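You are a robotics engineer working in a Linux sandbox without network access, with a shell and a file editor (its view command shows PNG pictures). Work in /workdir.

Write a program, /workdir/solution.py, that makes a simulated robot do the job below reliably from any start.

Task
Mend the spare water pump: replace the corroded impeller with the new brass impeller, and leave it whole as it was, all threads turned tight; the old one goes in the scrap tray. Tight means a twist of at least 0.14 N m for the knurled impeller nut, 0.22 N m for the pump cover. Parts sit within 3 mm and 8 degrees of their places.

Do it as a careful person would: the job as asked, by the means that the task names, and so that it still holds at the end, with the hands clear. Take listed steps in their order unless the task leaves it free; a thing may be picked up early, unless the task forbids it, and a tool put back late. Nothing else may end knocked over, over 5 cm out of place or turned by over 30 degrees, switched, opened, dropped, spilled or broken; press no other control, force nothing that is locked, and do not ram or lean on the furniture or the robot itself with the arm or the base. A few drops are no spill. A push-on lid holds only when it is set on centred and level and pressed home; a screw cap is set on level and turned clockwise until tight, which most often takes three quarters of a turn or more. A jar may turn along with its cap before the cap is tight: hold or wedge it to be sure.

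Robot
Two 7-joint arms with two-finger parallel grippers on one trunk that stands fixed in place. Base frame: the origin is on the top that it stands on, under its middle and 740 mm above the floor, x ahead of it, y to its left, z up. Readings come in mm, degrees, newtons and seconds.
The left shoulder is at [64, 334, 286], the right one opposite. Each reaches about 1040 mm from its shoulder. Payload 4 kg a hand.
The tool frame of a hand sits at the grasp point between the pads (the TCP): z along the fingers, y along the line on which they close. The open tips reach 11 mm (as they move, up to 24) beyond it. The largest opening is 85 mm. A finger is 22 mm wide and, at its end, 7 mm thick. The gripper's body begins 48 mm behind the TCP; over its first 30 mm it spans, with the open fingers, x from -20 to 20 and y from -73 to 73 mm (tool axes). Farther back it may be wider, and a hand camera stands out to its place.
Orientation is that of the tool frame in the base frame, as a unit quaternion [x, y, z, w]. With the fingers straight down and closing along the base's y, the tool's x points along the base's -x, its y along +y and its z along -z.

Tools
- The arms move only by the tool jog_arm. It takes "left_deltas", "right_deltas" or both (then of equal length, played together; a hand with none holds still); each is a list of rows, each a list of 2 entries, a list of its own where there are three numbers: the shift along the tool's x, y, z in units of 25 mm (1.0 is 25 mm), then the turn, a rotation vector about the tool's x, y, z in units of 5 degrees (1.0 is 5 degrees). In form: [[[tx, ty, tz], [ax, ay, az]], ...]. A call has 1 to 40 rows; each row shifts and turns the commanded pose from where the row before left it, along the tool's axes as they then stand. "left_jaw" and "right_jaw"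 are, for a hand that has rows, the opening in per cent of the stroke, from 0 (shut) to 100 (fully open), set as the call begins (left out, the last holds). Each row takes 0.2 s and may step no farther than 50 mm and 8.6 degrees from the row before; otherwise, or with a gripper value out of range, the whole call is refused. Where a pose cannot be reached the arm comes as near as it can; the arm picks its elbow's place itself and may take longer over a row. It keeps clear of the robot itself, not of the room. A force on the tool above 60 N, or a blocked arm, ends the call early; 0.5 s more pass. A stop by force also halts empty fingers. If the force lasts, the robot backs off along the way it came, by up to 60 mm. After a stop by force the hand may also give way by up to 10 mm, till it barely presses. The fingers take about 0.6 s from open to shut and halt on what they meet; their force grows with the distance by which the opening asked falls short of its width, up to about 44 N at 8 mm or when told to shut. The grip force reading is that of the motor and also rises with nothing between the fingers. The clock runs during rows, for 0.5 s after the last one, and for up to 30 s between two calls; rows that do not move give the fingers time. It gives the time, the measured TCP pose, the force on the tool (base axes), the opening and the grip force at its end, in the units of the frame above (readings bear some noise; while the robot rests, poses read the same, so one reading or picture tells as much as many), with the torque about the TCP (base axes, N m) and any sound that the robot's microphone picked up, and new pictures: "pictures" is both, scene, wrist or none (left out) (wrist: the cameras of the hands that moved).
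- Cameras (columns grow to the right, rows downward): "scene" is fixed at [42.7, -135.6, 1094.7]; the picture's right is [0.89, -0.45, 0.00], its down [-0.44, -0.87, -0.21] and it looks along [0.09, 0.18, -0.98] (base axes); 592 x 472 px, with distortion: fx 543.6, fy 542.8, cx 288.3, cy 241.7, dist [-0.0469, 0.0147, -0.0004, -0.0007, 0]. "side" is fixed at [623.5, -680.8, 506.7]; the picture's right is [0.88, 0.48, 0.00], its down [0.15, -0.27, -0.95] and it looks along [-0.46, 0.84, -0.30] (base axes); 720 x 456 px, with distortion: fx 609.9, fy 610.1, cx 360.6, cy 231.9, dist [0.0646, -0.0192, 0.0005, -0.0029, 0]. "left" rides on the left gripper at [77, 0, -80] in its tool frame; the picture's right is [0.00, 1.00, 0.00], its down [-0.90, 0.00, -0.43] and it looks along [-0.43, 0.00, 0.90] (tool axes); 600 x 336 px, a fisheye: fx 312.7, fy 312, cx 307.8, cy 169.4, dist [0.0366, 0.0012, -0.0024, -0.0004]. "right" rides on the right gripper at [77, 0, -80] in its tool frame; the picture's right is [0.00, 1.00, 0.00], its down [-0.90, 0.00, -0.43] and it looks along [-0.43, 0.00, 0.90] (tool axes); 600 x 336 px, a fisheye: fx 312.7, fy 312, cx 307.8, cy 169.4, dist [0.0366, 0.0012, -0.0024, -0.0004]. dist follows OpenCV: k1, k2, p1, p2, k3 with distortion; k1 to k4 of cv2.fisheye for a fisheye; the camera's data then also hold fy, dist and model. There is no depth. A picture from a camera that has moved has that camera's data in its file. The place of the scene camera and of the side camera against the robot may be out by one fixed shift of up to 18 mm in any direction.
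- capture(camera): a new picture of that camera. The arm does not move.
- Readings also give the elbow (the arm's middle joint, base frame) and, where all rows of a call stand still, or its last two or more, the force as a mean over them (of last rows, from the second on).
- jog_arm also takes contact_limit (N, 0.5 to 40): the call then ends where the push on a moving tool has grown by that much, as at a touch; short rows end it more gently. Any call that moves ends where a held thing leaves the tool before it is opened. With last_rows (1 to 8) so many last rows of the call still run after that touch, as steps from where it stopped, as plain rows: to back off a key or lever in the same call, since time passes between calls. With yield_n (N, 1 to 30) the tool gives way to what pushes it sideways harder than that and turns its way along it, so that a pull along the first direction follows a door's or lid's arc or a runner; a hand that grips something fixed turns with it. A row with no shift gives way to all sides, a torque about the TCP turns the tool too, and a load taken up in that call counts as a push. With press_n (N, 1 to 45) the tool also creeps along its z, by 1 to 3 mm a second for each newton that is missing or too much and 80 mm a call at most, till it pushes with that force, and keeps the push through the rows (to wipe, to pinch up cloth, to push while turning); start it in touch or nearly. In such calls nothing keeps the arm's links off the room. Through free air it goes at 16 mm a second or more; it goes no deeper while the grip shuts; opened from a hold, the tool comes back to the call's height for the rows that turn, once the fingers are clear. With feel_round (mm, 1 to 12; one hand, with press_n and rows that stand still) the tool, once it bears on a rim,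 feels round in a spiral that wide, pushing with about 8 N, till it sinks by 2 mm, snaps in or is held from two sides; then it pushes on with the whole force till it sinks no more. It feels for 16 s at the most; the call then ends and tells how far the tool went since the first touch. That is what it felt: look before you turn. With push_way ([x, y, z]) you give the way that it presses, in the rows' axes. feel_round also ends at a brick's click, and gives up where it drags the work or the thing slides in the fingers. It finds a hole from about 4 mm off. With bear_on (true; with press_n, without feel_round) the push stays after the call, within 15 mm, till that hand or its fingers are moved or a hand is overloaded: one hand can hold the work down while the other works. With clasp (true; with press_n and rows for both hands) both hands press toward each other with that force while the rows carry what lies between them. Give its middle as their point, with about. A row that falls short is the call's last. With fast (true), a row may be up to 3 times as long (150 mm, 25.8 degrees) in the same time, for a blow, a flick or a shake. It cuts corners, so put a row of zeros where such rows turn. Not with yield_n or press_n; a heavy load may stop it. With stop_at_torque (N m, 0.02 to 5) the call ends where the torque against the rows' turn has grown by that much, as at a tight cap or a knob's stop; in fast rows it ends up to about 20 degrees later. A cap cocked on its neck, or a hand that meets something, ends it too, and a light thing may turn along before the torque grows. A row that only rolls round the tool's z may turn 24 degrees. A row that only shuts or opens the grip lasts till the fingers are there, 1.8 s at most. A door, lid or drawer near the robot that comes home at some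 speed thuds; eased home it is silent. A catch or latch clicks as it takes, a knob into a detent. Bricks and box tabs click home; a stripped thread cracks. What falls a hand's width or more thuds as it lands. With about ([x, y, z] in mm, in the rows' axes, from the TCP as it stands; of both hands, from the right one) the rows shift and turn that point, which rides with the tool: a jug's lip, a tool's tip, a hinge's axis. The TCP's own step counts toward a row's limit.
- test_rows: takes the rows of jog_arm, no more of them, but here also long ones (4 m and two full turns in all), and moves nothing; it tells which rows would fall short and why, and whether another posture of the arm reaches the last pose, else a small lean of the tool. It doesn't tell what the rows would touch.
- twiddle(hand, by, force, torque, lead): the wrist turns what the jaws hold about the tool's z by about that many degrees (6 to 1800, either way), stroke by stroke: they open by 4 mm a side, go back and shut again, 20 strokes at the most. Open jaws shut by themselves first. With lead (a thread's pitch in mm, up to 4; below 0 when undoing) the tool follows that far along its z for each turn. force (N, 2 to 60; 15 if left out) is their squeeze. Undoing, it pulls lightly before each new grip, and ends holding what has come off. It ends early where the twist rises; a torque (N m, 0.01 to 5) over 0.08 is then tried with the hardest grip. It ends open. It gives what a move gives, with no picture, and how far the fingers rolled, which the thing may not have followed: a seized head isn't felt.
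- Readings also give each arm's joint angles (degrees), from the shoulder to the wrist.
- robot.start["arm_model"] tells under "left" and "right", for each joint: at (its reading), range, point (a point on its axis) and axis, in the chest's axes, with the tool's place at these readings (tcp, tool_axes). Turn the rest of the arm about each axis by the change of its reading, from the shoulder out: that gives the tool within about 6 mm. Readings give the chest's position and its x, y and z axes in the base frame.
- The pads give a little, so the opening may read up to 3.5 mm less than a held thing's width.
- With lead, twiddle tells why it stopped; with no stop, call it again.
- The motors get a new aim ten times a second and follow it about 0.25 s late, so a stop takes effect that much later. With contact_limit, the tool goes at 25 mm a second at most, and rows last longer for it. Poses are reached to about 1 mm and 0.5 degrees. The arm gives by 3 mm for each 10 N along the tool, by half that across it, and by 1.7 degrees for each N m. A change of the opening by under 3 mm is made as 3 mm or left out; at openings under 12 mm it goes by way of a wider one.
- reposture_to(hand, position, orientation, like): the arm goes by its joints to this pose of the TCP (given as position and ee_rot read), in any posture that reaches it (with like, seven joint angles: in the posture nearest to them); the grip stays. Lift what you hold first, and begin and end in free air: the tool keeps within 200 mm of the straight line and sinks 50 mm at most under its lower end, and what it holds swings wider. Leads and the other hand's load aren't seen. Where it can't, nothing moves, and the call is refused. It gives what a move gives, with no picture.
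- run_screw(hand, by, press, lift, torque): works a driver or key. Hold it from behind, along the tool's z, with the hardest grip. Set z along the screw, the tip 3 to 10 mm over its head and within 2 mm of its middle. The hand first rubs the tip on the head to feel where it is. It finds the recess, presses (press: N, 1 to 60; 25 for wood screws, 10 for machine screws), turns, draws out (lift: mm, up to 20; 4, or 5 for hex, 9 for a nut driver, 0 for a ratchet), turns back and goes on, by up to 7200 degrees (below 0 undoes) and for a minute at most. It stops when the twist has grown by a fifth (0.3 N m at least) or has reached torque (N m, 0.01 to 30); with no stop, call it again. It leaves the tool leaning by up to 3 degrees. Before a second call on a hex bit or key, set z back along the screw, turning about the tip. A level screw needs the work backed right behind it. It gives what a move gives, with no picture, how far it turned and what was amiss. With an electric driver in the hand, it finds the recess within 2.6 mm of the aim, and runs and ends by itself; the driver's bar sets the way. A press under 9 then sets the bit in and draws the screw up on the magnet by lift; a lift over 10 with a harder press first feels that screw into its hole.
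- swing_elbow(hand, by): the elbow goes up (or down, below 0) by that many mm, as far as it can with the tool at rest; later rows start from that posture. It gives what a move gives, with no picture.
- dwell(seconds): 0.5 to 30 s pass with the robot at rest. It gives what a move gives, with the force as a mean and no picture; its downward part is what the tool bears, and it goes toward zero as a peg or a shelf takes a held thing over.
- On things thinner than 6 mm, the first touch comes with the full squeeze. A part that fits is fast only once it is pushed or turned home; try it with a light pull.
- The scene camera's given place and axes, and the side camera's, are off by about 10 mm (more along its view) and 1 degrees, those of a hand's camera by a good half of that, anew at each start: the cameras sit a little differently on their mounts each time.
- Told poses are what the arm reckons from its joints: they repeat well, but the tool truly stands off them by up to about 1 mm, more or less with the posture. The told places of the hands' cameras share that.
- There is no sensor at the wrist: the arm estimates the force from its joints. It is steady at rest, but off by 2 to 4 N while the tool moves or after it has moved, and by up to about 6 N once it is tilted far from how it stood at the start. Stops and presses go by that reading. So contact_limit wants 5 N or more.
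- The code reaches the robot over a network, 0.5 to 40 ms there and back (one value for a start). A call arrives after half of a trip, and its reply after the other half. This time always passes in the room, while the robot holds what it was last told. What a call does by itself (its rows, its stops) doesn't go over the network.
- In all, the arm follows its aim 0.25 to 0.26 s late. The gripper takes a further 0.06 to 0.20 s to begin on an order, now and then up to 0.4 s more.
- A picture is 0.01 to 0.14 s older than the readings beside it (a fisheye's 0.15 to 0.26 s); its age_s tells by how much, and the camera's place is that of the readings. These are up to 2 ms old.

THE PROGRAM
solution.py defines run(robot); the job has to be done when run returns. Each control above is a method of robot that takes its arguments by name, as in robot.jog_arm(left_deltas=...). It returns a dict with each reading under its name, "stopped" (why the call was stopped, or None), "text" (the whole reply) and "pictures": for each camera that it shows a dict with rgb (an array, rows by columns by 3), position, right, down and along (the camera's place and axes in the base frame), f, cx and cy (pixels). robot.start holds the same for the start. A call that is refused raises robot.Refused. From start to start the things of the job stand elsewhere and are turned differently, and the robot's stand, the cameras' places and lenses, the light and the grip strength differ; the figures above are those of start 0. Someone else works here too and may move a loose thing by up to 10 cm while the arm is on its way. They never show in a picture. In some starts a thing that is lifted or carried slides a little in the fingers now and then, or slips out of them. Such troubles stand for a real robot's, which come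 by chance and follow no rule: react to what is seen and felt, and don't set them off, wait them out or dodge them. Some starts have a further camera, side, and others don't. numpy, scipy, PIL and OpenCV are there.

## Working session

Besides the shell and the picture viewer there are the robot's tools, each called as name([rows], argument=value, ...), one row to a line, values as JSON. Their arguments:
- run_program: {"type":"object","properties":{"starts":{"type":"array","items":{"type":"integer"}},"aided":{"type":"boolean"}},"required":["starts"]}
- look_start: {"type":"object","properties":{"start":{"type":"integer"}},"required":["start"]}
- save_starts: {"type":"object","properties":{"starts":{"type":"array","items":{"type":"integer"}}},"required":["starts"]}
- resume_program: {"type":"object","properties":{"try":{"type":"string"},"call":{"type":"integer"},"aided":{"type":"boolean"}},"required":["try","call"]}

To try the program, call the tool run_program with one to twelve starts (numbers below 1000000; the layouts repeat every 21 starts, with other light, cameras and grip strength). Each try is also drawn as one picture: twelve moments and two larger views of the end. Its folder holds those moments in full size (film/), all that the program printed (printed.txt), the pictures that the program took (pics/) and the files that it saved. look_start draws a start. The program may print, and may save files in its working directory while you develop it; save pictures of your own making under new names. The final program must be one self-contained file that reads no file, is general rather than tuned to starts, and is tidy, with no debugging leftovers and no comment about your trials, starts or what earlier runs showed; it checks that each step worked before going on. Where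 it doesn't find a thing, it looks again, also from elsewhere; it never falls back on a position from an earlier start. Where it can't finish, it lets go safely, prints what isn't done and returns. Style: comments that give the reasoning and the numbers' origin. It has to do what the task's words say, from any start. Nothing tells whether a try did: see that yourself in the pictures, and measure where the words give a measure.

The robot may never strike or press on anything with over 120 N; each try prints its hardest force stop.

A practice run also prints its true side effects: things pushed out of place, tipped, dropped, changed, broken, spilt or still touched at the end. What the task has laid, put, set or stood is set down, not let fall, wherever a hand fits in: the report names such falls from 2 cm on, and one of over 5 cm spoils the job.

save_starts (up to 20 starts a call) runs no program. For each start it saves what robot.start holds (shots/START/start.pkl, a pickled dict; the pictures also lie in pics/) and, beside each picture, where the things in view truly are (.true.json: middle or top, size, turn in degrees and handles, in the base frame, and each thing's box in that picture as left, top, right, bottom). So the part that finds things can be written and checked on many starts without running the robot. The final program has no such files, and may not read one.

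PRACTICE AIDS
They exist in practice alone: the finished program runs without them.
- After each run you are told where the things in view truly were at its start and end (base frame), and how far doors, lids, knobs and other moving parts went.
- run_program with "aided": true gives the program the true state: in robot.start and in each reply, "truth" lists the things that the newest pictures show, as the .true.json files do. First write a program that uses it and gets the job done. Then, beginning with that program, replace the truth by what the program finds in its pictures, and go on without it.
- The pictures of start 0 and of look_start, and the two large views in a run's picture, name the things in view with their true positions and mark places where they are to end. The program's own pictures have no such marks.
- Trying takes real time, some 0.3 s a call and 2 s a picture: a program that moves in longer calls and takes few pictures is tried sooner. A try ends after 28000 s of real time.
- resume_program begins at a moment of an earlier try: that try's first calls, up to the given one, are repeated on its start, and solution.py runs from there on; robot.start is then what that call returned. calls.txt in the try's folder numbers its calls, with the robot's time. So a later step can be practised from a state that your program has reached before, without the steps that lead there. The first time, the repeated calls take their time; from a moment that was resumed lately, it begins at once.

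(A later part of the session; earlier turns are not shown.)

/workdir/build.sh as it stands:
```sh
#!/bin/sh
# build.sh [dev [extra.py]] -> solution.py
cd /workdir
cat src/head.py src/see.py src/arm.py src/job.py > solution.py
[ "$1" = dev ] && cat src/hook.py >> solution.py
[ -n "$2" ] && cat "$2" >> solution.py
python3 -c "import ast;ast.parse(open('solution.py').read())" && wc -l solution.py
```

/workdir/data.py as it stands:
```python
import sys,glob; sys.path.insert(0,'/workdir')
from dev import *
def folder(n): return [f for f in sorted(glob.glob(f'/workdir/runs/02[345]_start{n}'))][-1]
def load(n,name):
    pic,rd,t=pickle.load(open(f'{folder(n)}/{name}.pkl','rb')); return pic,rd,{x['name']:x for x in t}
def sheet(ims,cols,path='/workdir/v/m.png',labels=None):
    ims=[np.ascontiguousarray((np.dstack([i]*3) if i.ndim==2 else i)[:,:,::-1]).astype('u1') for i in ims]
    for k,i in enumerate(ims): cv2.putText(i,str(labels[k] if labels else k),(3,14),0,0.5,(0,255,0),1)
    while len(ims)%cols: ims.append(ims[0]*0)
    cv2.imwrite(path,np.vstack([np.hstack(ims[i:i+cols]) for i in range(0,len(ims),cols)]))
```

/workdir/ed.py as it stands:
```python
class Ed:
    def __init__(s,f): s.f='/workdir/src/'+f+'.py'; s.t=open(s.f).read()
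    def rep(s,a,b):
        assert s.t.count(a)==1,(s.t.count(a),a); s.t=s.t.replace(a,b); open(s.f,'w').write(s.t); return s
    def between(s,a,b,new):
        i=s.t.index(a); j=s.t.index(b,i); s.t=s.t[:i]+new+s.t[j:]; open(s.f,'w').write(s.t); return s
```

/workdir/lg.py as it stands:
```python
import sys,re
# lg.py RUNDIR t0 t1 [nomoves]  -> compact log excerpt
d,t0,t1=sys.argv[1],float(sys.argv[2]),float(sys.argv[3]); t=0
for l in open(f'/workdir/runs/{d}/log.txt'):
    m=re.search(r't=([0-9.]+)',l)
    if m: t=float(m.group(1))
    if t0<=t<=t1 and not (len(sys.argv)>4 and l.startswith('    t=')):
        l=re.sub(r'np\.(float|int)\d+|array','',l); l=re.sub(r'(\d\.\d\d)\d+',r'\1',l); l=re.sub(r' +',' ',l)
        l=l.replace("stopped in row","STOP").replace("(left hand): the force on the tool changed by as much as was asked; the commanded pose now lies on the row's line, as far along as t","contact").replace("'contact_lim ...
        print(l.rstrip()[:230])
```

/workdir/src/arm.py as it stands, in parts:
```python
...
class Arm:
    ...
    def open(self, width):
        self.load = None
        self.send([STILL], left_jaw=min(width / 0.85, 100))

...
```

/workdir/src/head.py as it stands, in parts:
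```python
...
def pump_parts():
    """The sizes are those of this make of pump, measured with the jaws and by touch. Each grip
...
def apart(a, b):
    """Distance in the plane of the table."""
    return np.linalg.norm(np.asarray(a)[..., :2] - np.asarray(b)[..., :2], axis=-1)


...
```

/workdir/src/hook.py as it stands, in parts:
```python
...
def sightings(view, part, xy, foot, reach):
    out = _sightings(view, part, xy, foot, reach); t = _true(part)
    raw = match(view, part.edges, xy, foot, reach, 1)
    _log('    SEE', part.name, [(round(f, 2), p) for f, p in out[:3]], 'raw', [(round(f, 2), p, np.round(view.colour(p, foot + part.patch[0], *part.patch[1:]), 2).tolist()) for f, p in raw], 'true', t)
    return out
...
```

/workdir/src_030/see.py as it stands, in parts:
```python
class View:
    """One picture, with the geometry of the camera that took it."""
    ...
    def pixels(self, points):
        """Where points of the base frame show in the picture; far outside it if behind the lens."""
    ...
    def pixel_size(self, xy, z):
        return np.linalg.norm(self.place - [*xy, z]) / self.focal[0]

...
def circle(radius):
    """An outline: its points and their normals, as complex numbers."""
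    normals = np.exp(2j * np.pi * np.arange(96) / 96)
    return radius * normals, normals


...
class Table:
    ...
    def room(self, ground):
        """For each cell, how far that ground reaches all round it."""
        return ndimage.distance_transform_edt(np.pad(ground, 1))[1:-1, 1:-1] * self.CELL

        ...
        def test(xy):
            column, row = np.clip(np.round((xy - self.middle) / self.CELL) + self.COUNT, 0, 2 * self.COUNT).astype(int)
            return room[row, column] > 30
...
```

run_program(starts=[0,1,2,3,4,5,10,11,12,14,16,17], aided=true)

```text
start 0: the program ran to its end; ended at 328 s after 330 calls; force stops 0; side effects: wp worn was dropped, not set down; picture: runs/031_start0/film.png
truly, at the start (base frame, mm): new brass impeller middle [262.0, -32.0, 12.0], turned 66.0 degrees; pump cover middle [150.0, -130.0, 169.0], turned 90.0 degrees; scrap tray top [130.0, 60.0, 4.0], turned 0.0 degrees
truly, at the end (base frame, mm): new brass impeller middle [262.0, -32.0, 12.0], turned 66.0 degrees; diffuser ring middle [232.0, -267.0, 15.0], turned 90.0 degrees; knurled impeller nut middle [1.0, -272.0, 10.0], turned -175.0 degrees; pump cover middle [-23.0, -150.0, 29.0], turned -179.0 degrees; corroded impeller middle [255.0, -179.0, 12.0], turned 92.0 degrees; scrap tray top [130.0, 60.0, 4.0], turned 0.0 degrees; scrap tray middle [130.0, 60.0, 11.0], turned 90.0 degrees; yoke middle [145.0, 236.0, 19.0], turned 90.0 degrees
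DROP pump cover 130out from [  21.4 -144.8  235. ] hand [ -10.7 -149.   235.4] r 162 -> (array([ -23., -150.,   29.]), -179.0, 0, [0.0, 58.0]) r 174
DROP diffuser ring -1 from [ 229.7 -268.8  135.7] hand [ 229.8 -269.2  220.9] r 161 -> (array([ 230., -266.,   15.]), 90.0, 0, [0.0, 30.0]) r 158
DROP impeller nut 100in from [ 240.4 -174.6  212.5] hand [ 150.2 -129.9  212.6] r 0 -> (array([   1., -272.,   10.]), -175.0, 90, [-4.0, 25.0]) r 206
DROP corroded impeller 100out from [ 242.5 -169.4  221. ] hand [ 289.1 -189.   221.2] r 151 -> (array([ 255., -179.,   12.]), 92.0, 0, [0.0, 24.0]) r 116
The pump is mended.
t=328 | {'reach': 96, 'look': 28} | t=108 heard: thud | t=143 heard: thud | t=273 heard: thud, thud | t=307 heard: thud

start 1: the program ran to its end; ended at 288 s after 309 calls; force stops 0; side effects: none; picture: runs/031_start1/film.png
truly, at the start (base frame, mm): new brass impeller middle [254.0, -56.0, 12.0], turned 65.0 degrees; pump cover middle [150.0, -130.0, 169.0], turned 90.0 degrees; scrap tray top [130.0, 60.0, 4.0], turned 0.0 degrees
truly, at the end (base frame, mm): new brass impeller middle [254.0, -56.0, 12.0], turned 65.0 degrees; diffuser ring middle [154.0, -348.0, 25.0], turned 157.0 degrees; knurled impeller nut middle [152.0, -153.0, 148.0], turned -175.0 degrees; pump cover middle [-4.0, -148.0, 29.0], turned -180.0 degrees; corroded impeller middle [150.0, -130.0, 140.0], turned 90.0 degrees; scrap tray top [130.0, 60.0, 4.0], turned 0.0 degrees; scrap tray middle [130.0, 60.0, 11.0], turned 90.0 degrees; leaflet middle [-211.0, -18.0, 133.0], turned 75.0 degrees; yoke middle [145.0, 236.0, 19.0], turned 90.0 degrees
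DROP pump cover -1 from [  -9.4 -151.3  151.5] hand [ -10.1 -150.4  235.8] r 161 -> (array([  -4., -148.,   29.]), -180.0, 0, [0.0, 58.0]) r 155
DROP diffuser ring 100out from [ 168.3 -229.3  221.7] hand [ 180.2 -291.1  222.3] r 164 -> (array([ 154., -348.,   25.]), 157.0, 121, [-13.0, 63.0]) r 218
DROP impeller nut 10out from [ 158.  -136.1  212.4] hand [ 261.4 -220.5  212.5] r 144 -> (array([ 152., -153.,  148.]), -175.0, 66, [132.0, 164.0]) r 23
The pump is mended.
t=288 | {'reach': 118, 'look': 21} | t=112 heard: thud | t=147 heard: thud

start 2: the program ran to its end; ended at 373 s after 393 calls; force stops 0; side effects: none; picture: runs/031_start2/film.png
truly, at the start (base frame, mm): new brass impeller middle [244.0, -289.0, 12.0], turned -33.0 degrees; pump cover middle [20.0, -200.0, 169.0], turned 0.0 degrees; scrap tray top [210.0, -180.0, 4.0], turned -90.0 degrees; leaflet middle [334.0, 123.0, 133.0], turned -18.0 degrees; yoke middle [386.0, -195.0, 19.0], turned 0.0 degrees; small enamel cup middle [490.0, -230.0, 17.0], turned 0.0 degrees; feed auger middle [465.0, -324.0, 24.0], turned 0.0 degrees
truly, at the end (base frame, mm): new brass impeller middle [244.0, -289.0, 12.0], turned -33.0 degrees; diffuser ring middle [-141.0, -276.0, 15.0], turned -85.0 degrees; knurled impeller nut middle [30.0, -180.0, 146.0], turned 35.0 degrees; pump cover middle [-135.0, -146.0, 29.0], turned -43.0 degrees; corroded impeller middle [20.0, -200.0, 140.0], turned 0.0 degrees; scrap tray top [210.0, -180.0, 4.0], turned -90.0 degrees; scrap tray middle [210.0, -180.0, 11.0], turned 0.0 degrees; yoke middle [386.0, -195.0, 19.0], turned 0.0 degrees
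DROP pump cover -1 from [-139.6 -149.3  168.7] hand [-139.9 -149.4  234.7] r 168 -> (array([-135., -146.,   29.]), -43.0, 0, [0.0, 58.0]) r 164
DROP diffuser ring -2 from [-139.6 -269.7  153. ] hand [-140.1 -269.1   79.6] r 174 -> (array([-141., -276.,   15.]), -85.0, 0, [0.0, 30.0]) r 178
DROP impeller nut 40in from [  35.  -163.5  212.2] hand [  20.3 -200.2  211.8] r 0 -> (array([  30., -180.,  146.]), 35.0, 14, [136.0, 156.0]) r 22
The pump is mended.
t=373 | {'reach': 92, 'look': 23} | t=128 heard: thud | t=165 heard: thud

start 3: the program ran to its end; ended at 367 s after 379 calls; force stops 0; side effects: none; picture: runs/031_start3/film.png
truly, at the start (base frame, mm): new brass impeller middle [168.0, -278.0, 12.0], turned 5.0 degrees; pump cover middle [20.0, -200.0, 169.0], turned 0.0 degrees; scrap tray top [210.0, -180.0, 4.0], turned -90.0 degrees; leaflet middle [370.0, 91.0, 133.0], turned 9.0 degrees; yoke middle [386.0, -195.0, 19.0], turned 0.0 degrees; feed auger middle [465.0, -324.0, 24.0], turned 0.0 degrees; small enamel cup middle [490.0, -230.0, 17.0], turned 0.0 degrees; scrap tray middle [210.0, -180.0, 11.0], turned 0.0 degrees; grinding ring middle [608.0, -327.0, 37.0], turned 0.0 degrees; grinding plate middle [668.0, -327.0, 37.0], turned 0.0 degrees
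truly, at the end (base frame, mm): new brass impeller middle [168.0, -278.0, 12.0], turned 5.0 degrees; diffuser ring middle [-108.0, -94.0, 15.0], turned -41.0 degrees; knurled impeller nut middle [20.0, -200.0, 165.0], turned 96.0 degrees; pump cover middle [-104.0, -206.0, 29.0], turned 79.0 degrees; corroded impeller middle [20.0, -200.0, 140.0], turned 0.0 degrees; scrap tray top [210.0, -180.0, 4.0], turned -90.0 degrees; scrap tray middle [210.0, -180.0, 11.0], turned 0.0 degrees; yoke middle [386.0, -195.0, 19.0], turned 0.0 degrees
DROP pump cover 130out from [-106.5 -168.7  235. ] hand [-139.2 -160.8  234.4] r 164 -> (array([-104., -206.,   29.]), 79.0, 180, [0.0, 58.0]) r 124
DROP diffuser ring 130out from [ -78.9 -116.2  221.8] hand [-109.1  -90.1  221.8] r 170 -> (array([-108.,  -94.,   15.]), -41.0, 0, [0.0, 30.0]) r 167
DROP impeller nut 0out from [  19.4 -200.6  211.7] hand [  19.4 -200.7  211.7] r 1 -> (array([  20., -200.,  165.]), 96.0, 0, [158.0, 172.0]) r 1
The pump is mended.
t=367 | {'reach': 86, 'look': 23} | t=121 heard: thud | t=156 heard: thud

start 4: the program ran to its end; ended at 376 s after 385 calls; force stops 0; side effects: none; picture: runs/031_start4/film.png
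truly, at the start (base frame, mm): new brass impeller middle [205.0, -289.0, 12.0], turned -4.0 degrees; pump cover middle [20.0, -200.0, 169.0], turned 0.0 degrees; scrap tray top [210.0, -180.0, 4.0], turned -90.0 degrees; leaflet middle [294.0, 67.0, 133.0], turned 18.0 degrees; feed auger middle [465.0, -324.0, 24.0], turned 0.0 degrees; yoke middle [386.0, -195.0, 19.0], turned 0.0 degrees
truly, at the end (base frame, mm): new brass impeller middle [205.0, -289.0, 12.0], turned -4.0 degrees; diffuser ring middle [-141.0, -282.0, 15.0], turned -85.0 degrees; knurled impeller nut middle [-1.0, -170.0, 159.0], turned -44.0 degrees; pump cover middle [-133.0, -147.0, 29.0], turned -51.0 degrees; corroded impeller middle [20.0, -200.0, 140.0], turned 0.0 degrees; scrap tray top [210.0, -180.0, 4.0], turned -90.0 degrees; scrap tray middle [210.0, -180.0, 11.0], turned 0.0 degrees; leaflet middle [294.0, 67.0, 133.0], turned 18.0 degrees; yoke middle [386.0, -195.0, 19.0], turned 0.0 degrees
DROP pump cover -2 from [-138.1 -149.   174.1] hand [-138.1 -149.4  107.7] r 166 -> (array([-133., -147.,   29.]), -51.0, 0, [0.0, 58.0]) r 162
DROP diffuser ring -2 from [-139.2 -279.3  136.3] hand [-139.5 -279.2   79.9] r 178 -> (array([-141., -282.,   15.]), -85.0, 0, [0.0, 30.0]) r 181
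DROP impeller nut 40in from [  -3.  -167.2  211.2] hand [  19.9 -199.6  211.2] r 0 -> (array([  -1., -170.,  159.]), -44.0, 0, [152.0, 166.0]) r 37
The pump is mended.
t=376 | {'reach': 90, 'look': 23} | t=120 heard: thud | t=158 heard: thud

start 5: the program ran to its end; ended at 303 s after 279 calls; force stops 0; side effects: none; picture: runs/031_start5/film.png
truly, at the start (base frame, mm): new brass impeller middle [287.0, -67.0, 12.0], turned 85.0 degrees; pump cover middle [150.0, -130.0, 169.0], turned 90.0 degrees; scrap tray top [130.0, 60.0, 4.0], turned 0.0 degrees; fridge right door middle [263.0, -811.0, 537.0], turned to 0.0 degrees (shut 0.0, open 110.0)
truly, at the end (base frame, mm): new brass impeller middle [287.0, -67.0, 12.0], turned 85.0 degrees; diffuser ring middle [178.0, -245.0, 15.0], turned 132.0 degrees; knurled impeller nut middle [130.0, -130.0, 148.0], turned -135.0 degrees; pump cover middle [-92.0, -193.0, 29.0], turned 172.0 degrees; corroded impeller middle [150.0, -130.0, 140.0], turned 90.0 degrees; scrap tray top [130.0, 60.0, 4.0], turned 0.0 degrees; scrap tray middle [130.0, 60.0, 11.0], turned 90.0 degrees; leaflet middle [-220.0, -13.0, 133.0], turned 82.0 degrees; yoke middle [145.0, 236.0, 19.0], turned 90.0 degrees
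truly, parts that move: fridge right door turns from 0 (shut) to 110 (open) degrees: 0 at the start, 0 to 0 on the way, 0 at the end
DROP pump cover -1 from [ -10.3 -151.5  174.6] hand [ -10.  -151.3  235.4] r 162 -> (array([ -92., -193.,   29.]), 172.0, 0, [0.0, 58.0]) r 250
DROP diffuser ring 100out from [ 174.1 -229.   222.1] hand [ 189.  -291.1  222.8] r 165 -> (array([ 178., -245.,   15.]), 132.0, 0, [0.0, 30.0]) r 118
DROP impeller nut 40in from [ 111.6 -134.3  211.1] hand [ 150.7 -130.8  211.7] r 0 -> (array([ 130., -130.,  148.]), -135.0, 106, [132.0, 164.0]) r 21
The pump is mended.
t=303 | {'reach': 80, 'look': 23} | t=109 heard: thud | t=148 heard: thud

start 10: the program ran to its end; ended at 379 s after 332 calls; force stops 0; side effects: wp worn was dropped, not set down; picture: runs/031_start10/film.png
truly, at the start (base frame, mm): new brass impeller middle [238.0, 23.0, 12.0], turned 123.0 degrees; pump cover middle [150.0, -130.0, 169.0], turned 90.0 degrees; scrap tray top [130.0, 60.0, 4.0], turned 0.0 degrees
truly, at the end (base frame, mm): new brass impeller middle [238.0, 23.0, 12.0], turned 123.0 degrees; diffuser ring middle [259.0, -328.0, 15.0], turned -114.0 degrees; knurled impeller nut middle [20.0, -159.0, 10.0], turned 81.0 degrees; pump cover middle [-60.0, -182.0, 32.0], turned -127.0 degrees; corroded impeller middle [154.0, -241.0, 16.0], turned 17.0 degrees; scrap tray top [130.0, 60.0, 4.0], turned 0.0 degrees; scrap tray middle [130.0, 60.0, 11.0], turned 90.0 degrees; leaflet middle [-195.0, 61.0, 133.0], turned 96.0 degrees; yoke middle [145.0, 236.0, 19.0], turned 90.0 degrees
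DROP pump cover 130in from [  28.6 -176.9  235.2] hand [ 149.5 -130.2  235. ] r 0 -> (array([ -60., -182.,   32.]), -127.0, 125, [-31.0, 95.0]) r 216
DROP diffuser ring -2 from [ 180.1 -290.4  150. ] hand [ 180.7 -290.3   79.8] r 163 -> (array([ 259., -328.,   15.]), -114.0, 0, [0.0, 30.0]) r 226
DROP impeller nut -1 from [  30.2 -161.   143.2] hand [  30.6 -160.4  212.5] r 123 -> (array([  20., -159.,   10.]), 81.0, 90, [-4.0, 25.0]) r 133
DROP corroded impeller 40out from [ 187.1 -145.   221. ] hand [ 280.5 -181.6  220.8] r 140 -> (array([ 154., -241.,   16.]), 17.0, 129, [-18.0, 50.0]) r 111
The pump is mended.
t=379 | {'reach': 89, 'look': 30} | t=115 heard: thud | t=153 heard: thud | t=296 heard: thud | t=354 heard: thud

start 11: the program ran to its end; ended at 348 s after 324 calls; force stops 0; side effects: wp worn on the floor; wp worn was dropped, not set down; wp cover was dropped, not set down; picture: runs/031_start11/film.png
truly, at the start (base frame, mm): new brass impeller middle [224.0, 84.0, 12.0], turned 94.0 degrees; pump cover middle [150.0, -130.0, 169.0], turned 90.0 degrees; scrap tray top [130.0, 60.0, 4.0], turned 0.0 degrees; feed auger middle [274.0, 315.0, 24.0], turned 90.0 degrees; scrap tray middle [130.0, 60.0, 11.0], turned 90.0 degrees; yoke middle [145.0, 236.0, 19.0], turned 90.0 degrees
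truly, at the end (base frame, mm): new brass impeller middle [224.0, 84.0, 12.0], turned 94.0 degrees; diffuser ring middle [185.0, -282.0, 15.0], turned 175.0 degrees; knurled impeller nut middle [271.0, -192.0, 7.0], turned 100.0 degrees; pump cover middle [-23.0, -154.0, 29.0], turned -180.0 degrees; corroded impeller middle [719.0, 60.0, -728.0], turned 56.0 degrees; scrap tray top [130.0, 60.0, 4.0], turned 0.0 degrees; scrap tray middle [130.0, 60.0, 11.0], turned 90.0 degrees; leaflet middle [-188.0, -20.0, 133.0], turned 91.0 degrees; yoke middle [145.0, 236.0, 19.0], turned 90.0 degrees
DROP pump cover -2 from [  -8.4 -152.5  166.3] hand [  -8.1 -151.9  108.3] r 160 -> (array([ -23., -154.,   29.]), -180.0, 0, [0.0, 58.0]) r 175
DROP diffuser ring -1 from [ 180.5 -290.7  166.1] hand [ 181.1 -291.3  221.6] r 164 -> (array([ 185., -282.,   15.]), 175.0, 0, [0.0, 30.0]) r 155
DROP impeller nut -1 from [ 270.5 -190.6  130.1] hand [ 270.2 -190.6  212.3] r 134 -> (array([ 271., -192.,    7.]), 100.0, 0, [0.0, 14.0]) r 136
DROP corroded impeller 70in from [ 216.5 -110.3  221.5] hand [ 149.9 -130.2  221.1] r 0 -> (array([ 719.,   60., -728.]), 56.0, 0, [-740.0, -716.0]) r 600
The pump is mended.
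t=348 | {'reach': 88, 'look': 28} | t=111 heard: thud | t=149 heard: thud | t=288 heard: thud | t=337 heard: thud, thud, thud

start 12: the program ran to its end; ended at 346 s after 333 calls; force stops 0; side effects: wp worn was dropped, not set down; picture: runs/031_start12/film.png
truly, at the start (base frame, mm): new brass impeller middle [266.0, -10.0, 12.0], turned 86.0 degrees; pump cover middle [150.0, -130.0, 169.0], turned 90.0 degrees; scrap tray top [130.0, 60.0, 4.0], turned 0.0 degrees
truly, at the end (base frame, mm): new brass impeller middle [266.0, -10.0, 12.0], turned 86.0 degrees; diffuser ring middle [171.0, -280.0, 15.0], turned -133.0 degrees; knurled impeller nut middle [126.0, -237.0, 7.0], turned 49.0 degrees; pump cover middle [12.0, -123.0, 29.0], turned 156.0 degrees; corroded impeller middle [278.0, -136.0, 12.0], turned 51.0 degrees; scrap tray top [130.0, 60.0, 4.0], turned 0.0 degrees; scrap tray middle [130.0, 60.0, 11.0], turned 90.0 degrees; leaflet middle [-201.0, 12.0, 133.0], turned 88.0 degrees; yoke middle [145.0, 236.0, 19.0], turned 90.0 degrees
DROP pump cover -2 from [  -9.4 -149.9  154.5] hand [  -9.2 -148.8  108.5] r 161 -> (array([  12., -123.,   29.]), 156.0, 0, [0.0, 58.0]) r 139
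DROP diffuser ring 100out from [ 169.4 -228.9  222.1] hand [ 180.2 -289.7  222.7] r 162 -> (array([ 171., -279.,   15.]), -134.0, 0, [0.0, 30.0]) r 150
DROP impeller nut 100out from [ 237.6 -178.8  212. ] hand [ 271.1 -197.2  211.7] r 138 -> (array([ 126., -237.,    7.]), 49.0, 0, [0.0, 14.0]) r 110
DROP corroded impeller 70out from [ 220.7 -130.2  222.2] hand [ 290.5 -131.2  222.2] r 140 -> (array([ 278., -136.,   12.]), 51.0, 0, [0.0, 24.0]) r 127
The pump is mended.
t=346 | {'reach': 91, 'look': 30} | t=108 heard: thud | t=144 heard: thud | t=272 heard: thud | t=320 heard: thud

start 14: the program ran to its end; ended at 170 s after 198 calls; force stops 0; side effects: none; picture: runs/031_start14/film.png
truly, at the start (base frame, mm): new brass impeller middle [255.0, -9.0, 12.0], turned 95.0 degrees; pump cover middle [150.0, -130.0, 169.0], turned 90.0 degrees; scrap tray top [130.0, 60.0, 4.0], turned 0.0 degrees; feed auger middle [274.0, 315.0, 24.0], turned 90.0 degrees
truly, at the end (base frame, mm): new brass impeller middle [255.0, -9.0, 12.0], turned 95.0 degrees; diffuser ring middle [54.0, -215.0, 22.0], turned 51.0 degrees; knurled impeller nut middle [150.0, -130.0, 159.0], turned 90.0 degrees; pump cover middle [-200.0, -308.0, 29.0], turned -163.0 degrees; corroded impeller middle [150.0, -130.0, 140.0], turned 90.0 degrees; scrap tray top [130.0, 60.0, 4.0], turned 0.0 degrees; scrap tray middle [130.0, 60.0, 11.0], turned 90.0 degrees; leaflet middle [-226.0, 11.0, 133.0], turned 73.0 degrees; yoke middle [145.0, 236.0, 19.0], turned 90.0 degrees
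DROP pump cover 100out from [  50.8 -142.4  235.6] hand [ -10.9 -149.7  235.2] r 162 -> (array([-200., -308.,   29.]), -163.0, 0, [0.0, 58.0]) r 392
DROP diffuser ring -2 from [   9.  -170.3  141.9] hand [   8.8 -170.2   80.3] r 147 -> (array([  54., -215.,   22.]), 51.0, 13, [-2.0, 47.0]) r 128
Stopped: the arm did not get where it was sent (out of reach). Not done: drops.
t=170 | {'reach': 84, 'look': 17} | t=109 heard: thud | t=139 heard: thud

start 16: the program ran to its end; ended at 394 s after 402 calls; force stops 0; side effects: none; picture: runs/031_start16/film.png
truly, at the start (base frame, mm): new brass impeller middle [174.0, -321.0, 12.0], turned -37.0 degrees; pump cover middle [20.0, -200.0, 169.0], turned 0.0 degrees; scrap tray top [210.0, -180.0, 4.0], turned -90.0 degrees; leaflet middle [309.0, 13.0, 133.0], turned -7.0 degrees; feed auger middle [465.0, -324.0, 24.0], turned 0.0 degrees
truly, at the end (base frame, mm): 
DROP pump cover -2 from [-141.  -158.4  163.5] hand [-141.1 -158.7  108.4] r 166 -> (array([-160.,  -79.,   33.]), 64.0, 126, [-35.0, 101.0]) r 216
DROP diffuser ring 100out from [ -80.3 -199.6  221.8] hand [-140.6 -198.6  221.8] r 160 -> (array([-161., -170.,   15.]), 113.0, 180, [0.0, 30.0]) r 183
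DROP impeller nut -1 from [-120.7 -238.8  164.6] hand [-120.8 -238.4  210.8] r 146 -> (array([-121., -239.,  146.]), -38.0, 0, [139.0, 153.0]) r 146
The pump is mended.
t=394 | {'reach': 95, 'look': 26} | t=137 heard: thud | t=174 heard: thud | t=369 heard: thud

start 17: the program ran to its end; ended at 328 s after 348 calls; force stops 0; side effects: wp nut on the floor; picture: runs/031_start17/film.png
truly, at the start (base frame, mm): new brass impeller middle [288.0, -93.0, 12.0], turned 112.0 degrees; pump cover middle [150.0, -130.0, 169.0], turned 90.0 degrees; scrap tray top [130.0, 60.0, 4.0], turned 0.0 degrees
truly, at the end (base frame, mm): new brass impeller middle [288.0, -93.0, 12.0], turned 112.0 degrees; diffuser ring middle [154.0, -297.0, 15.0], turned -140.0 degrees; pump cover middle [-17.0, -160.0, 29.0], turned 177.0 degrees; corroded impeller middle [169.0, -131.0, 152.0], turned 72.0 degrees; scrap tray top [130.0, 60.0, 4.0], turned 0.0 degrees; scrap tray middle [130.0, 60.0, 11.0], turned 90.0 degrees; leaflet middle [-189.0, 96.0, 133.0], turned 83.0 degrees; yoke middle [145.0, 236.0, 19.0], turned 90.0 degrees
DROP pump cover -2 from [ -10.4 -148.6  150.2] hand [ -10.4 -147.8  107.8] r 161 -> (array([ -17., -160.,   29.]), 177.0, 0, [0.0, 58.0]) r 170
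DROP diffuser ring -2 from [ 180.1 -288.9  167.4] hand [ 179.8 -288.5   80.2] r 162 -> (array([ 154., -297.,   15.]), -140.0, 0, [0.0, 30.0]) r 167
DROP impeller nut 40out from [ 183.5 -150.6  213.1] hand [ 270.2 -207.5  213.4] r 143 -> (array([ 171., 1089., -730.]), 0.0, 90, [-744.0, -715.0]) r 1219
DROP corroded impeller 15in from [ 163.1 -137.8  220.8] hand [ 150. -130.  221.] r 0 -> (array([ 169., -131.,  152.]), 72.0, 90, [119.0, 186.0]) r 19
The pump is mended.
t=328 | {'reach': 121, 'look': 26} | t=151 heard: thud | t=274 heard: thud | t=274 heard: thud
```

```bash
cd /workdir
cat > drops.py <<'EOF'
import sys; sys.path.insert(0,'/workdir')
import pickle,glob,numpy as np,cv2
exec(open('/workdir/src/head.py').read()+open('/workdir/src/see.py').read())
from data import sheet
NAMES = {'pump cover': 'pump cover', 'diffuser ring': 'diffuser ring', 'impeller nut': 'knurled impeller nut', 'corroded impeller': 'corroded impeller', 'brass impeller': 'new brass impeller'}
PARTS={p.name:p for p in pump_parts()}
def looks(run):
    for f in sorted(glob.glob(f'/workdir/runs/{run}/look*.pkl')):
        p,m,pose,t,st=pickle.load(open(f,'rb')); yield f,View(p,m),pose,{x['name']:x for x in t or []},st
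def crop(view,c,size=60,out=200):
    u,v=view.pixels(np.array(c,float)); s=size/view.pixel_size(c[:2],c[2])
    M=np.array([[out/2/s,0,out/2-u*out/2/s],[0,out/2/s,out/2-v*out/2/s]])
    return cv2.warpAffine(view.rgb,M,(out,out),flags=cv2.INTER_CUBIC)
if __name__=='__main__':
    ims=[];lab=[]
    for d in sorted(glob.glob('/workdir/runs/031_*')):
        run=d.split('/')[-1]; per={}
        for f,view,pose,t,st in looks(run):
            if st and st[0].startswith('drop:') and len(st)==1:
                n=st[0][5:]; x=t.get(NAMES[n])
                if x and (x['tilt']>5 or x['centre'][2]>100): per.setdefault(n,[]).append((crop(view,x['centre'],PARTS[n].radius+22,170),f"{run[9:]}/{f[-6:-4]} t{x['tilt']}"))
        for n,l in per.items():
            for im,la in (l[:1]+l[-2:]): ims.append(im); lab.append(la)
    sheet(ims,9,labels=lab)
EOF
python3 drops.py
```

```text
(no output)
```

View /workdir/v/m.png

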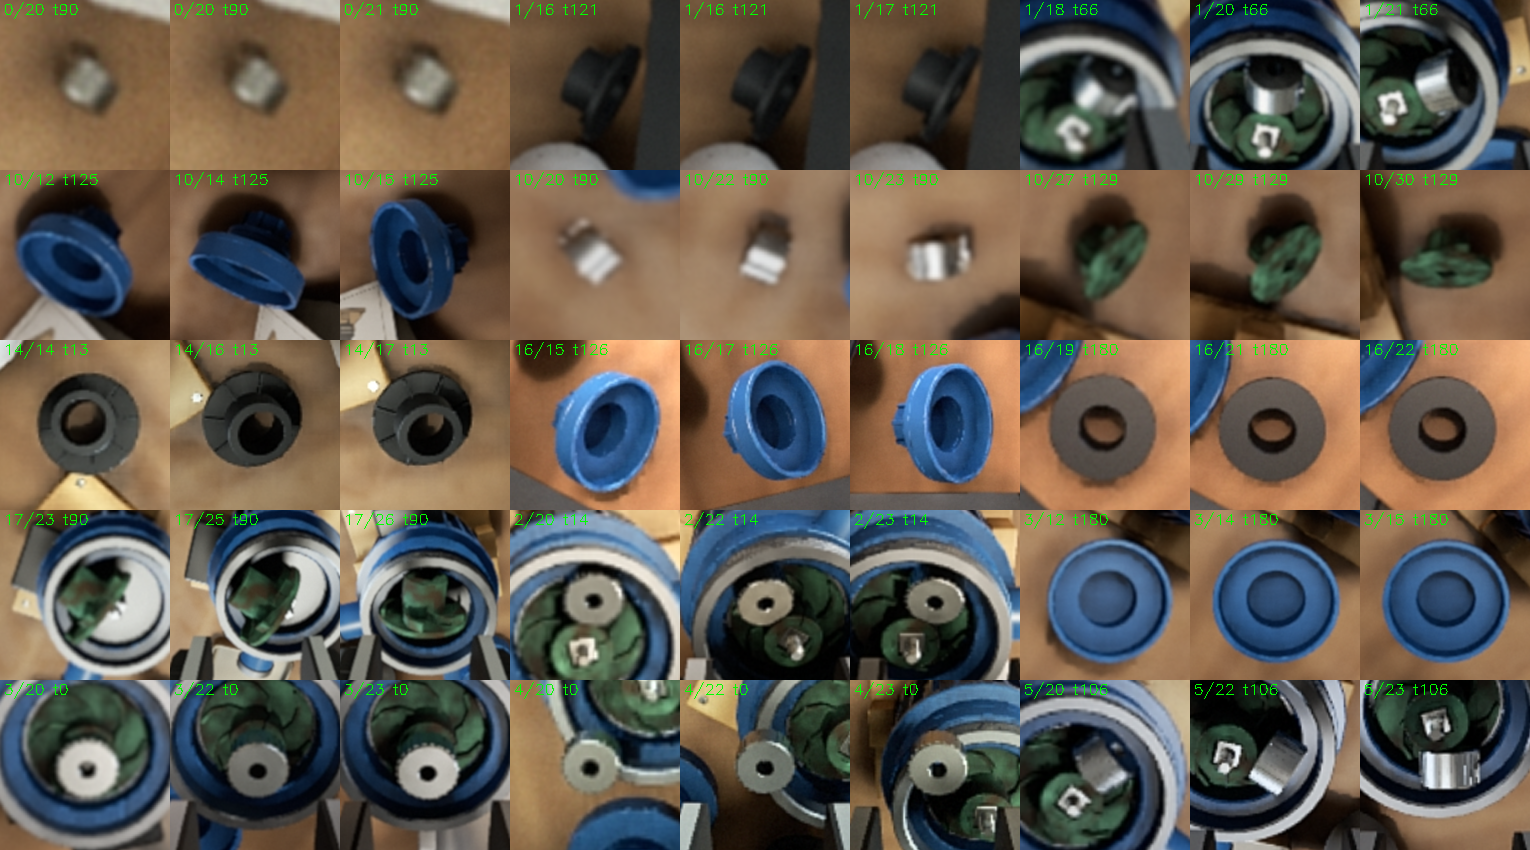

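```bash
cd /workdir && python3 lg.py 030_start15 396 470 x | cut -c1-260 | head -40; python3 - <<'EOF'
import sys; sys.path.insert(0,'/workdir')
from drops import *
ims=[]
for f,view,pose,t,st in looks('030_start15'):
    if st and st[0].startswith('recover'):
        im=view.rgb.copy(); x=t.get('knurled impeller nut')
        u,v=view.pixels(np.array([274,-197,7.])); cv2.circle(im,(int(u),int(v)),18,(255,0,0),1); ims.append(im); print(f[-10:],pose)
sheet(ims[:4],2)
EOF
```

```text
 !! pick Slip('the impeller nut slipped from the fingers')
 !! refit Slip('the impeller nut slipped from the fingers')
> recover:impeller nut t=398
>> find_part:impeller nut t=403
 LOOK 24
 SEE impeller nut [(0.72, ([127.7, 65.8])), (0.71, ([ 276.3, -197.5])), (0.56, ([-156.4, 79.2]))] raw [(0.72, ([127.7, 65.8]), [4.28, 4.48, 4.25])] true (([ 274., -197., 7.]), -120.0, 0, [0.0, 14.0])
 PART None [127.7 65.8] 15.0 False (([ 274., -197., 7.]), -120.0, 0, [0.0, 14.0])
 PART None [127.7 65.8] 15.0 False (([ 274., -197., 7.]), -120.0, 0, [0.0, 14.0])
> refit:impeller nut t=410
>> pick:impeller nut t=410
>>> route:impeller nut t=410
 ROUTE [127.7 65.8] (0, 20) None tests 0
>>> find_part:impeller nut t=410
 LOOK 25
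 SEE impeller nut [(0.66, ([ 91.4, 244. ])), (0.64, ([193.5, 245.5])), (0.52, ([133.9, 57.6]))] raw [(0.66, ([ 91.4, 244. ]), [5.38, 5.37, 5.35])] true (([ 274., -197., 7.]), -120.0, 0, [0.0, 14.0])
 LOOK 26
 SEE impeller nut [(0.72, ([ 90.1, 240.3])), (0.71, ([192.1, 242.6])), (0.66, ([132.4, 64. ]))] raw [(0.72, ([ 90.1, 240.3]), [5.11, 5.09, 5.06])] true (([ 274., -197., 7.]), -120.0, 0, [0.0, 14.0])
 PART None [ 90.1 240.3] 15.0 False (([ 274., -197., 7.]), -120.0, 0, [0.0, 14.0])
>>> route:impeller nut t=424
 ROUTE [ 90.1 240.3] (0, 20) None tests 198
>>> find_part:impeller nut t=424
 LOOK 27
 SEE impeller nut [(0.67, ([ 93.5, 248.5])), (0.63, ([195. , 251.1])), (0.5, ([-129.8, -19.7]))] raw [(0.67, ([ 93.5, 248.5]), [5.56, 5.55, 5.53])] true (([ 274., -197., 7.]), -120.0, 0, [0.0, 14.0])
 LOOK 28
 SEE impeller nut [(0.71, ([134.1, 62.5])), (0.7, ([ 91.2, 243.5])), (0.66, ([193.2, 245.4]))] raw [(0.71, ([134.1, 62.5]), [4.34, 4.54, 4.36])] true (([ 274., -197., 7.]), -120.0, 0, [0.0, 14.0])
 PART None [134.1 62.5] 15.0 False (([ 274., -197., 7.]), -120.0, 0, [0.0, 14.0])
>>> route:impeller nut t=441
 ROUTE [134.1 62.5] (0, 20) None tests 0
>>> find_part:impeller nut t=441
 LOOK 29
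 SEE impeller nut [(0.69, ([193.7, 245.2])), (0.68, ([ 91.6, 243.3])), (0.53, ([136.2, 59.6]))] raw [(0.69, ([193.7, 245.2]), [5.3, 5.3, 5.27])] true (([ 274., -197., 7.]), -120.0, 0, [0.0, 14.0])
 PART None [193.7 245.2] 15.0 False (([ 274., -197., 7.]), -120.0, 0, [0.0, 14.0])
>>> route:impeller nut t=448
 ROUTE [193.7 245.2] (0, 20) [(([193. , 239.4, 240. ]), (-97.5), 20), (([193. , 239.4, 64. ]), (-97.5), 20)] tests 82
 LOOK 30
 SEE impeller nut [(0.66, ([196.8, 245. ]))] raw [(0.66, ([196.8, 245. ]), [5.0, 5.05, 5.1])] true (([ 274., -197., 7.]), -120.0, 0, [0.0, 14.0])
 !! pick Slip('the fingers missed the impeller nut')
 !! refit Slip('the fingers missed the impeller nut')
> recover:impeller nut t=461
>> find_part:impeller nut t=468
look24.pkl (array([ 242.3 , -176.89,  330.5 ]), np.float64(-64.16867147955352), 0)
look31.pkl (array([190.07, 233.1 , 330.  ]), np.float64(-64.16867147955352), 0)
look32.pkl (array([172.6,  55.1, 330.3]), np.float64(-64.16867147955352), 0)
```

View /workdir/v/m.png

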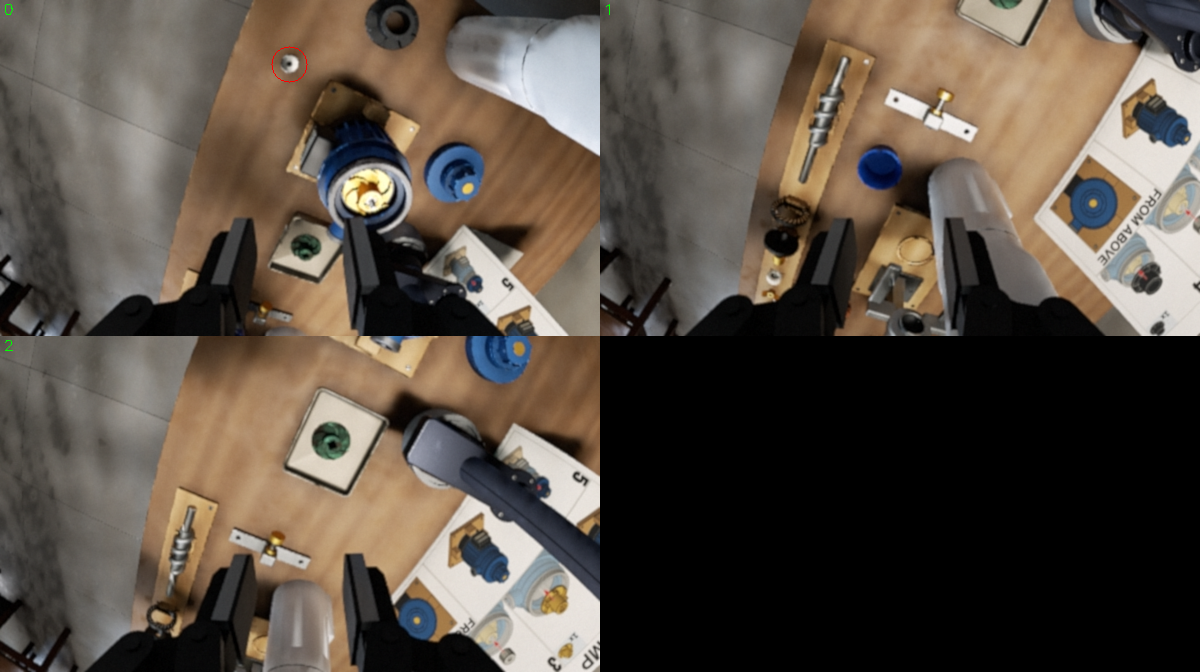

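```bash
cd /workdir && python3 - <<'EOF'
from ed import Ed
s=Ed('see')
s.rep('''        def test(xy):
            column, row = np.clip(np.round((xy - self.middle) / self.CELL) + self.COUNT, 0, 2 * self.COUNT).astype(int)
            return room[row, column] > 30
        return test
''','''        return lambda xy: room[self.cell(xy)] > 30
''').rep('''    def under(self, things, margin):''','''    def cell(self, xy):
        return tuple(np.clip(np.round((xy - self.middle) / self.CELL) + self.COUNT, 0, 2 * self.COUNT).astype(int)[::-1])

    def under(self, things, margin):''')
j=Ed('job')
j.rep('''        def find(view):
            return [(fit, xy) for fit, xy in sightings(view, part, self.axis, part.foot, 400) if apart(xy, self.axis) > 70]
''','''        others = [(self.axis, 70, 0)] + [(one.place, one.radius, 0) for one in self.parts if not one.in_pump and one is not part]
        taken = self.table.under(others, 0)
        new = self.table.bare | self.table.under([(self.tray, 60, 0), (self.axis, 100, 0)], 0)

        def doubt(xy):
            return 0 if part.place is None else 0.25 * (not new[self.table.cell(xy)]) + 0.0003 * apart(xy, part.place)

        def find(view):
            return [(fit - doubt(xy), xy) for fit, xy in sightings(view, part, self.axis, part.foot, 400) if not taken[self.table.cell(xy)]]
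''')
EOF
./build.sh dev
```

```text
1078 solution.py
```

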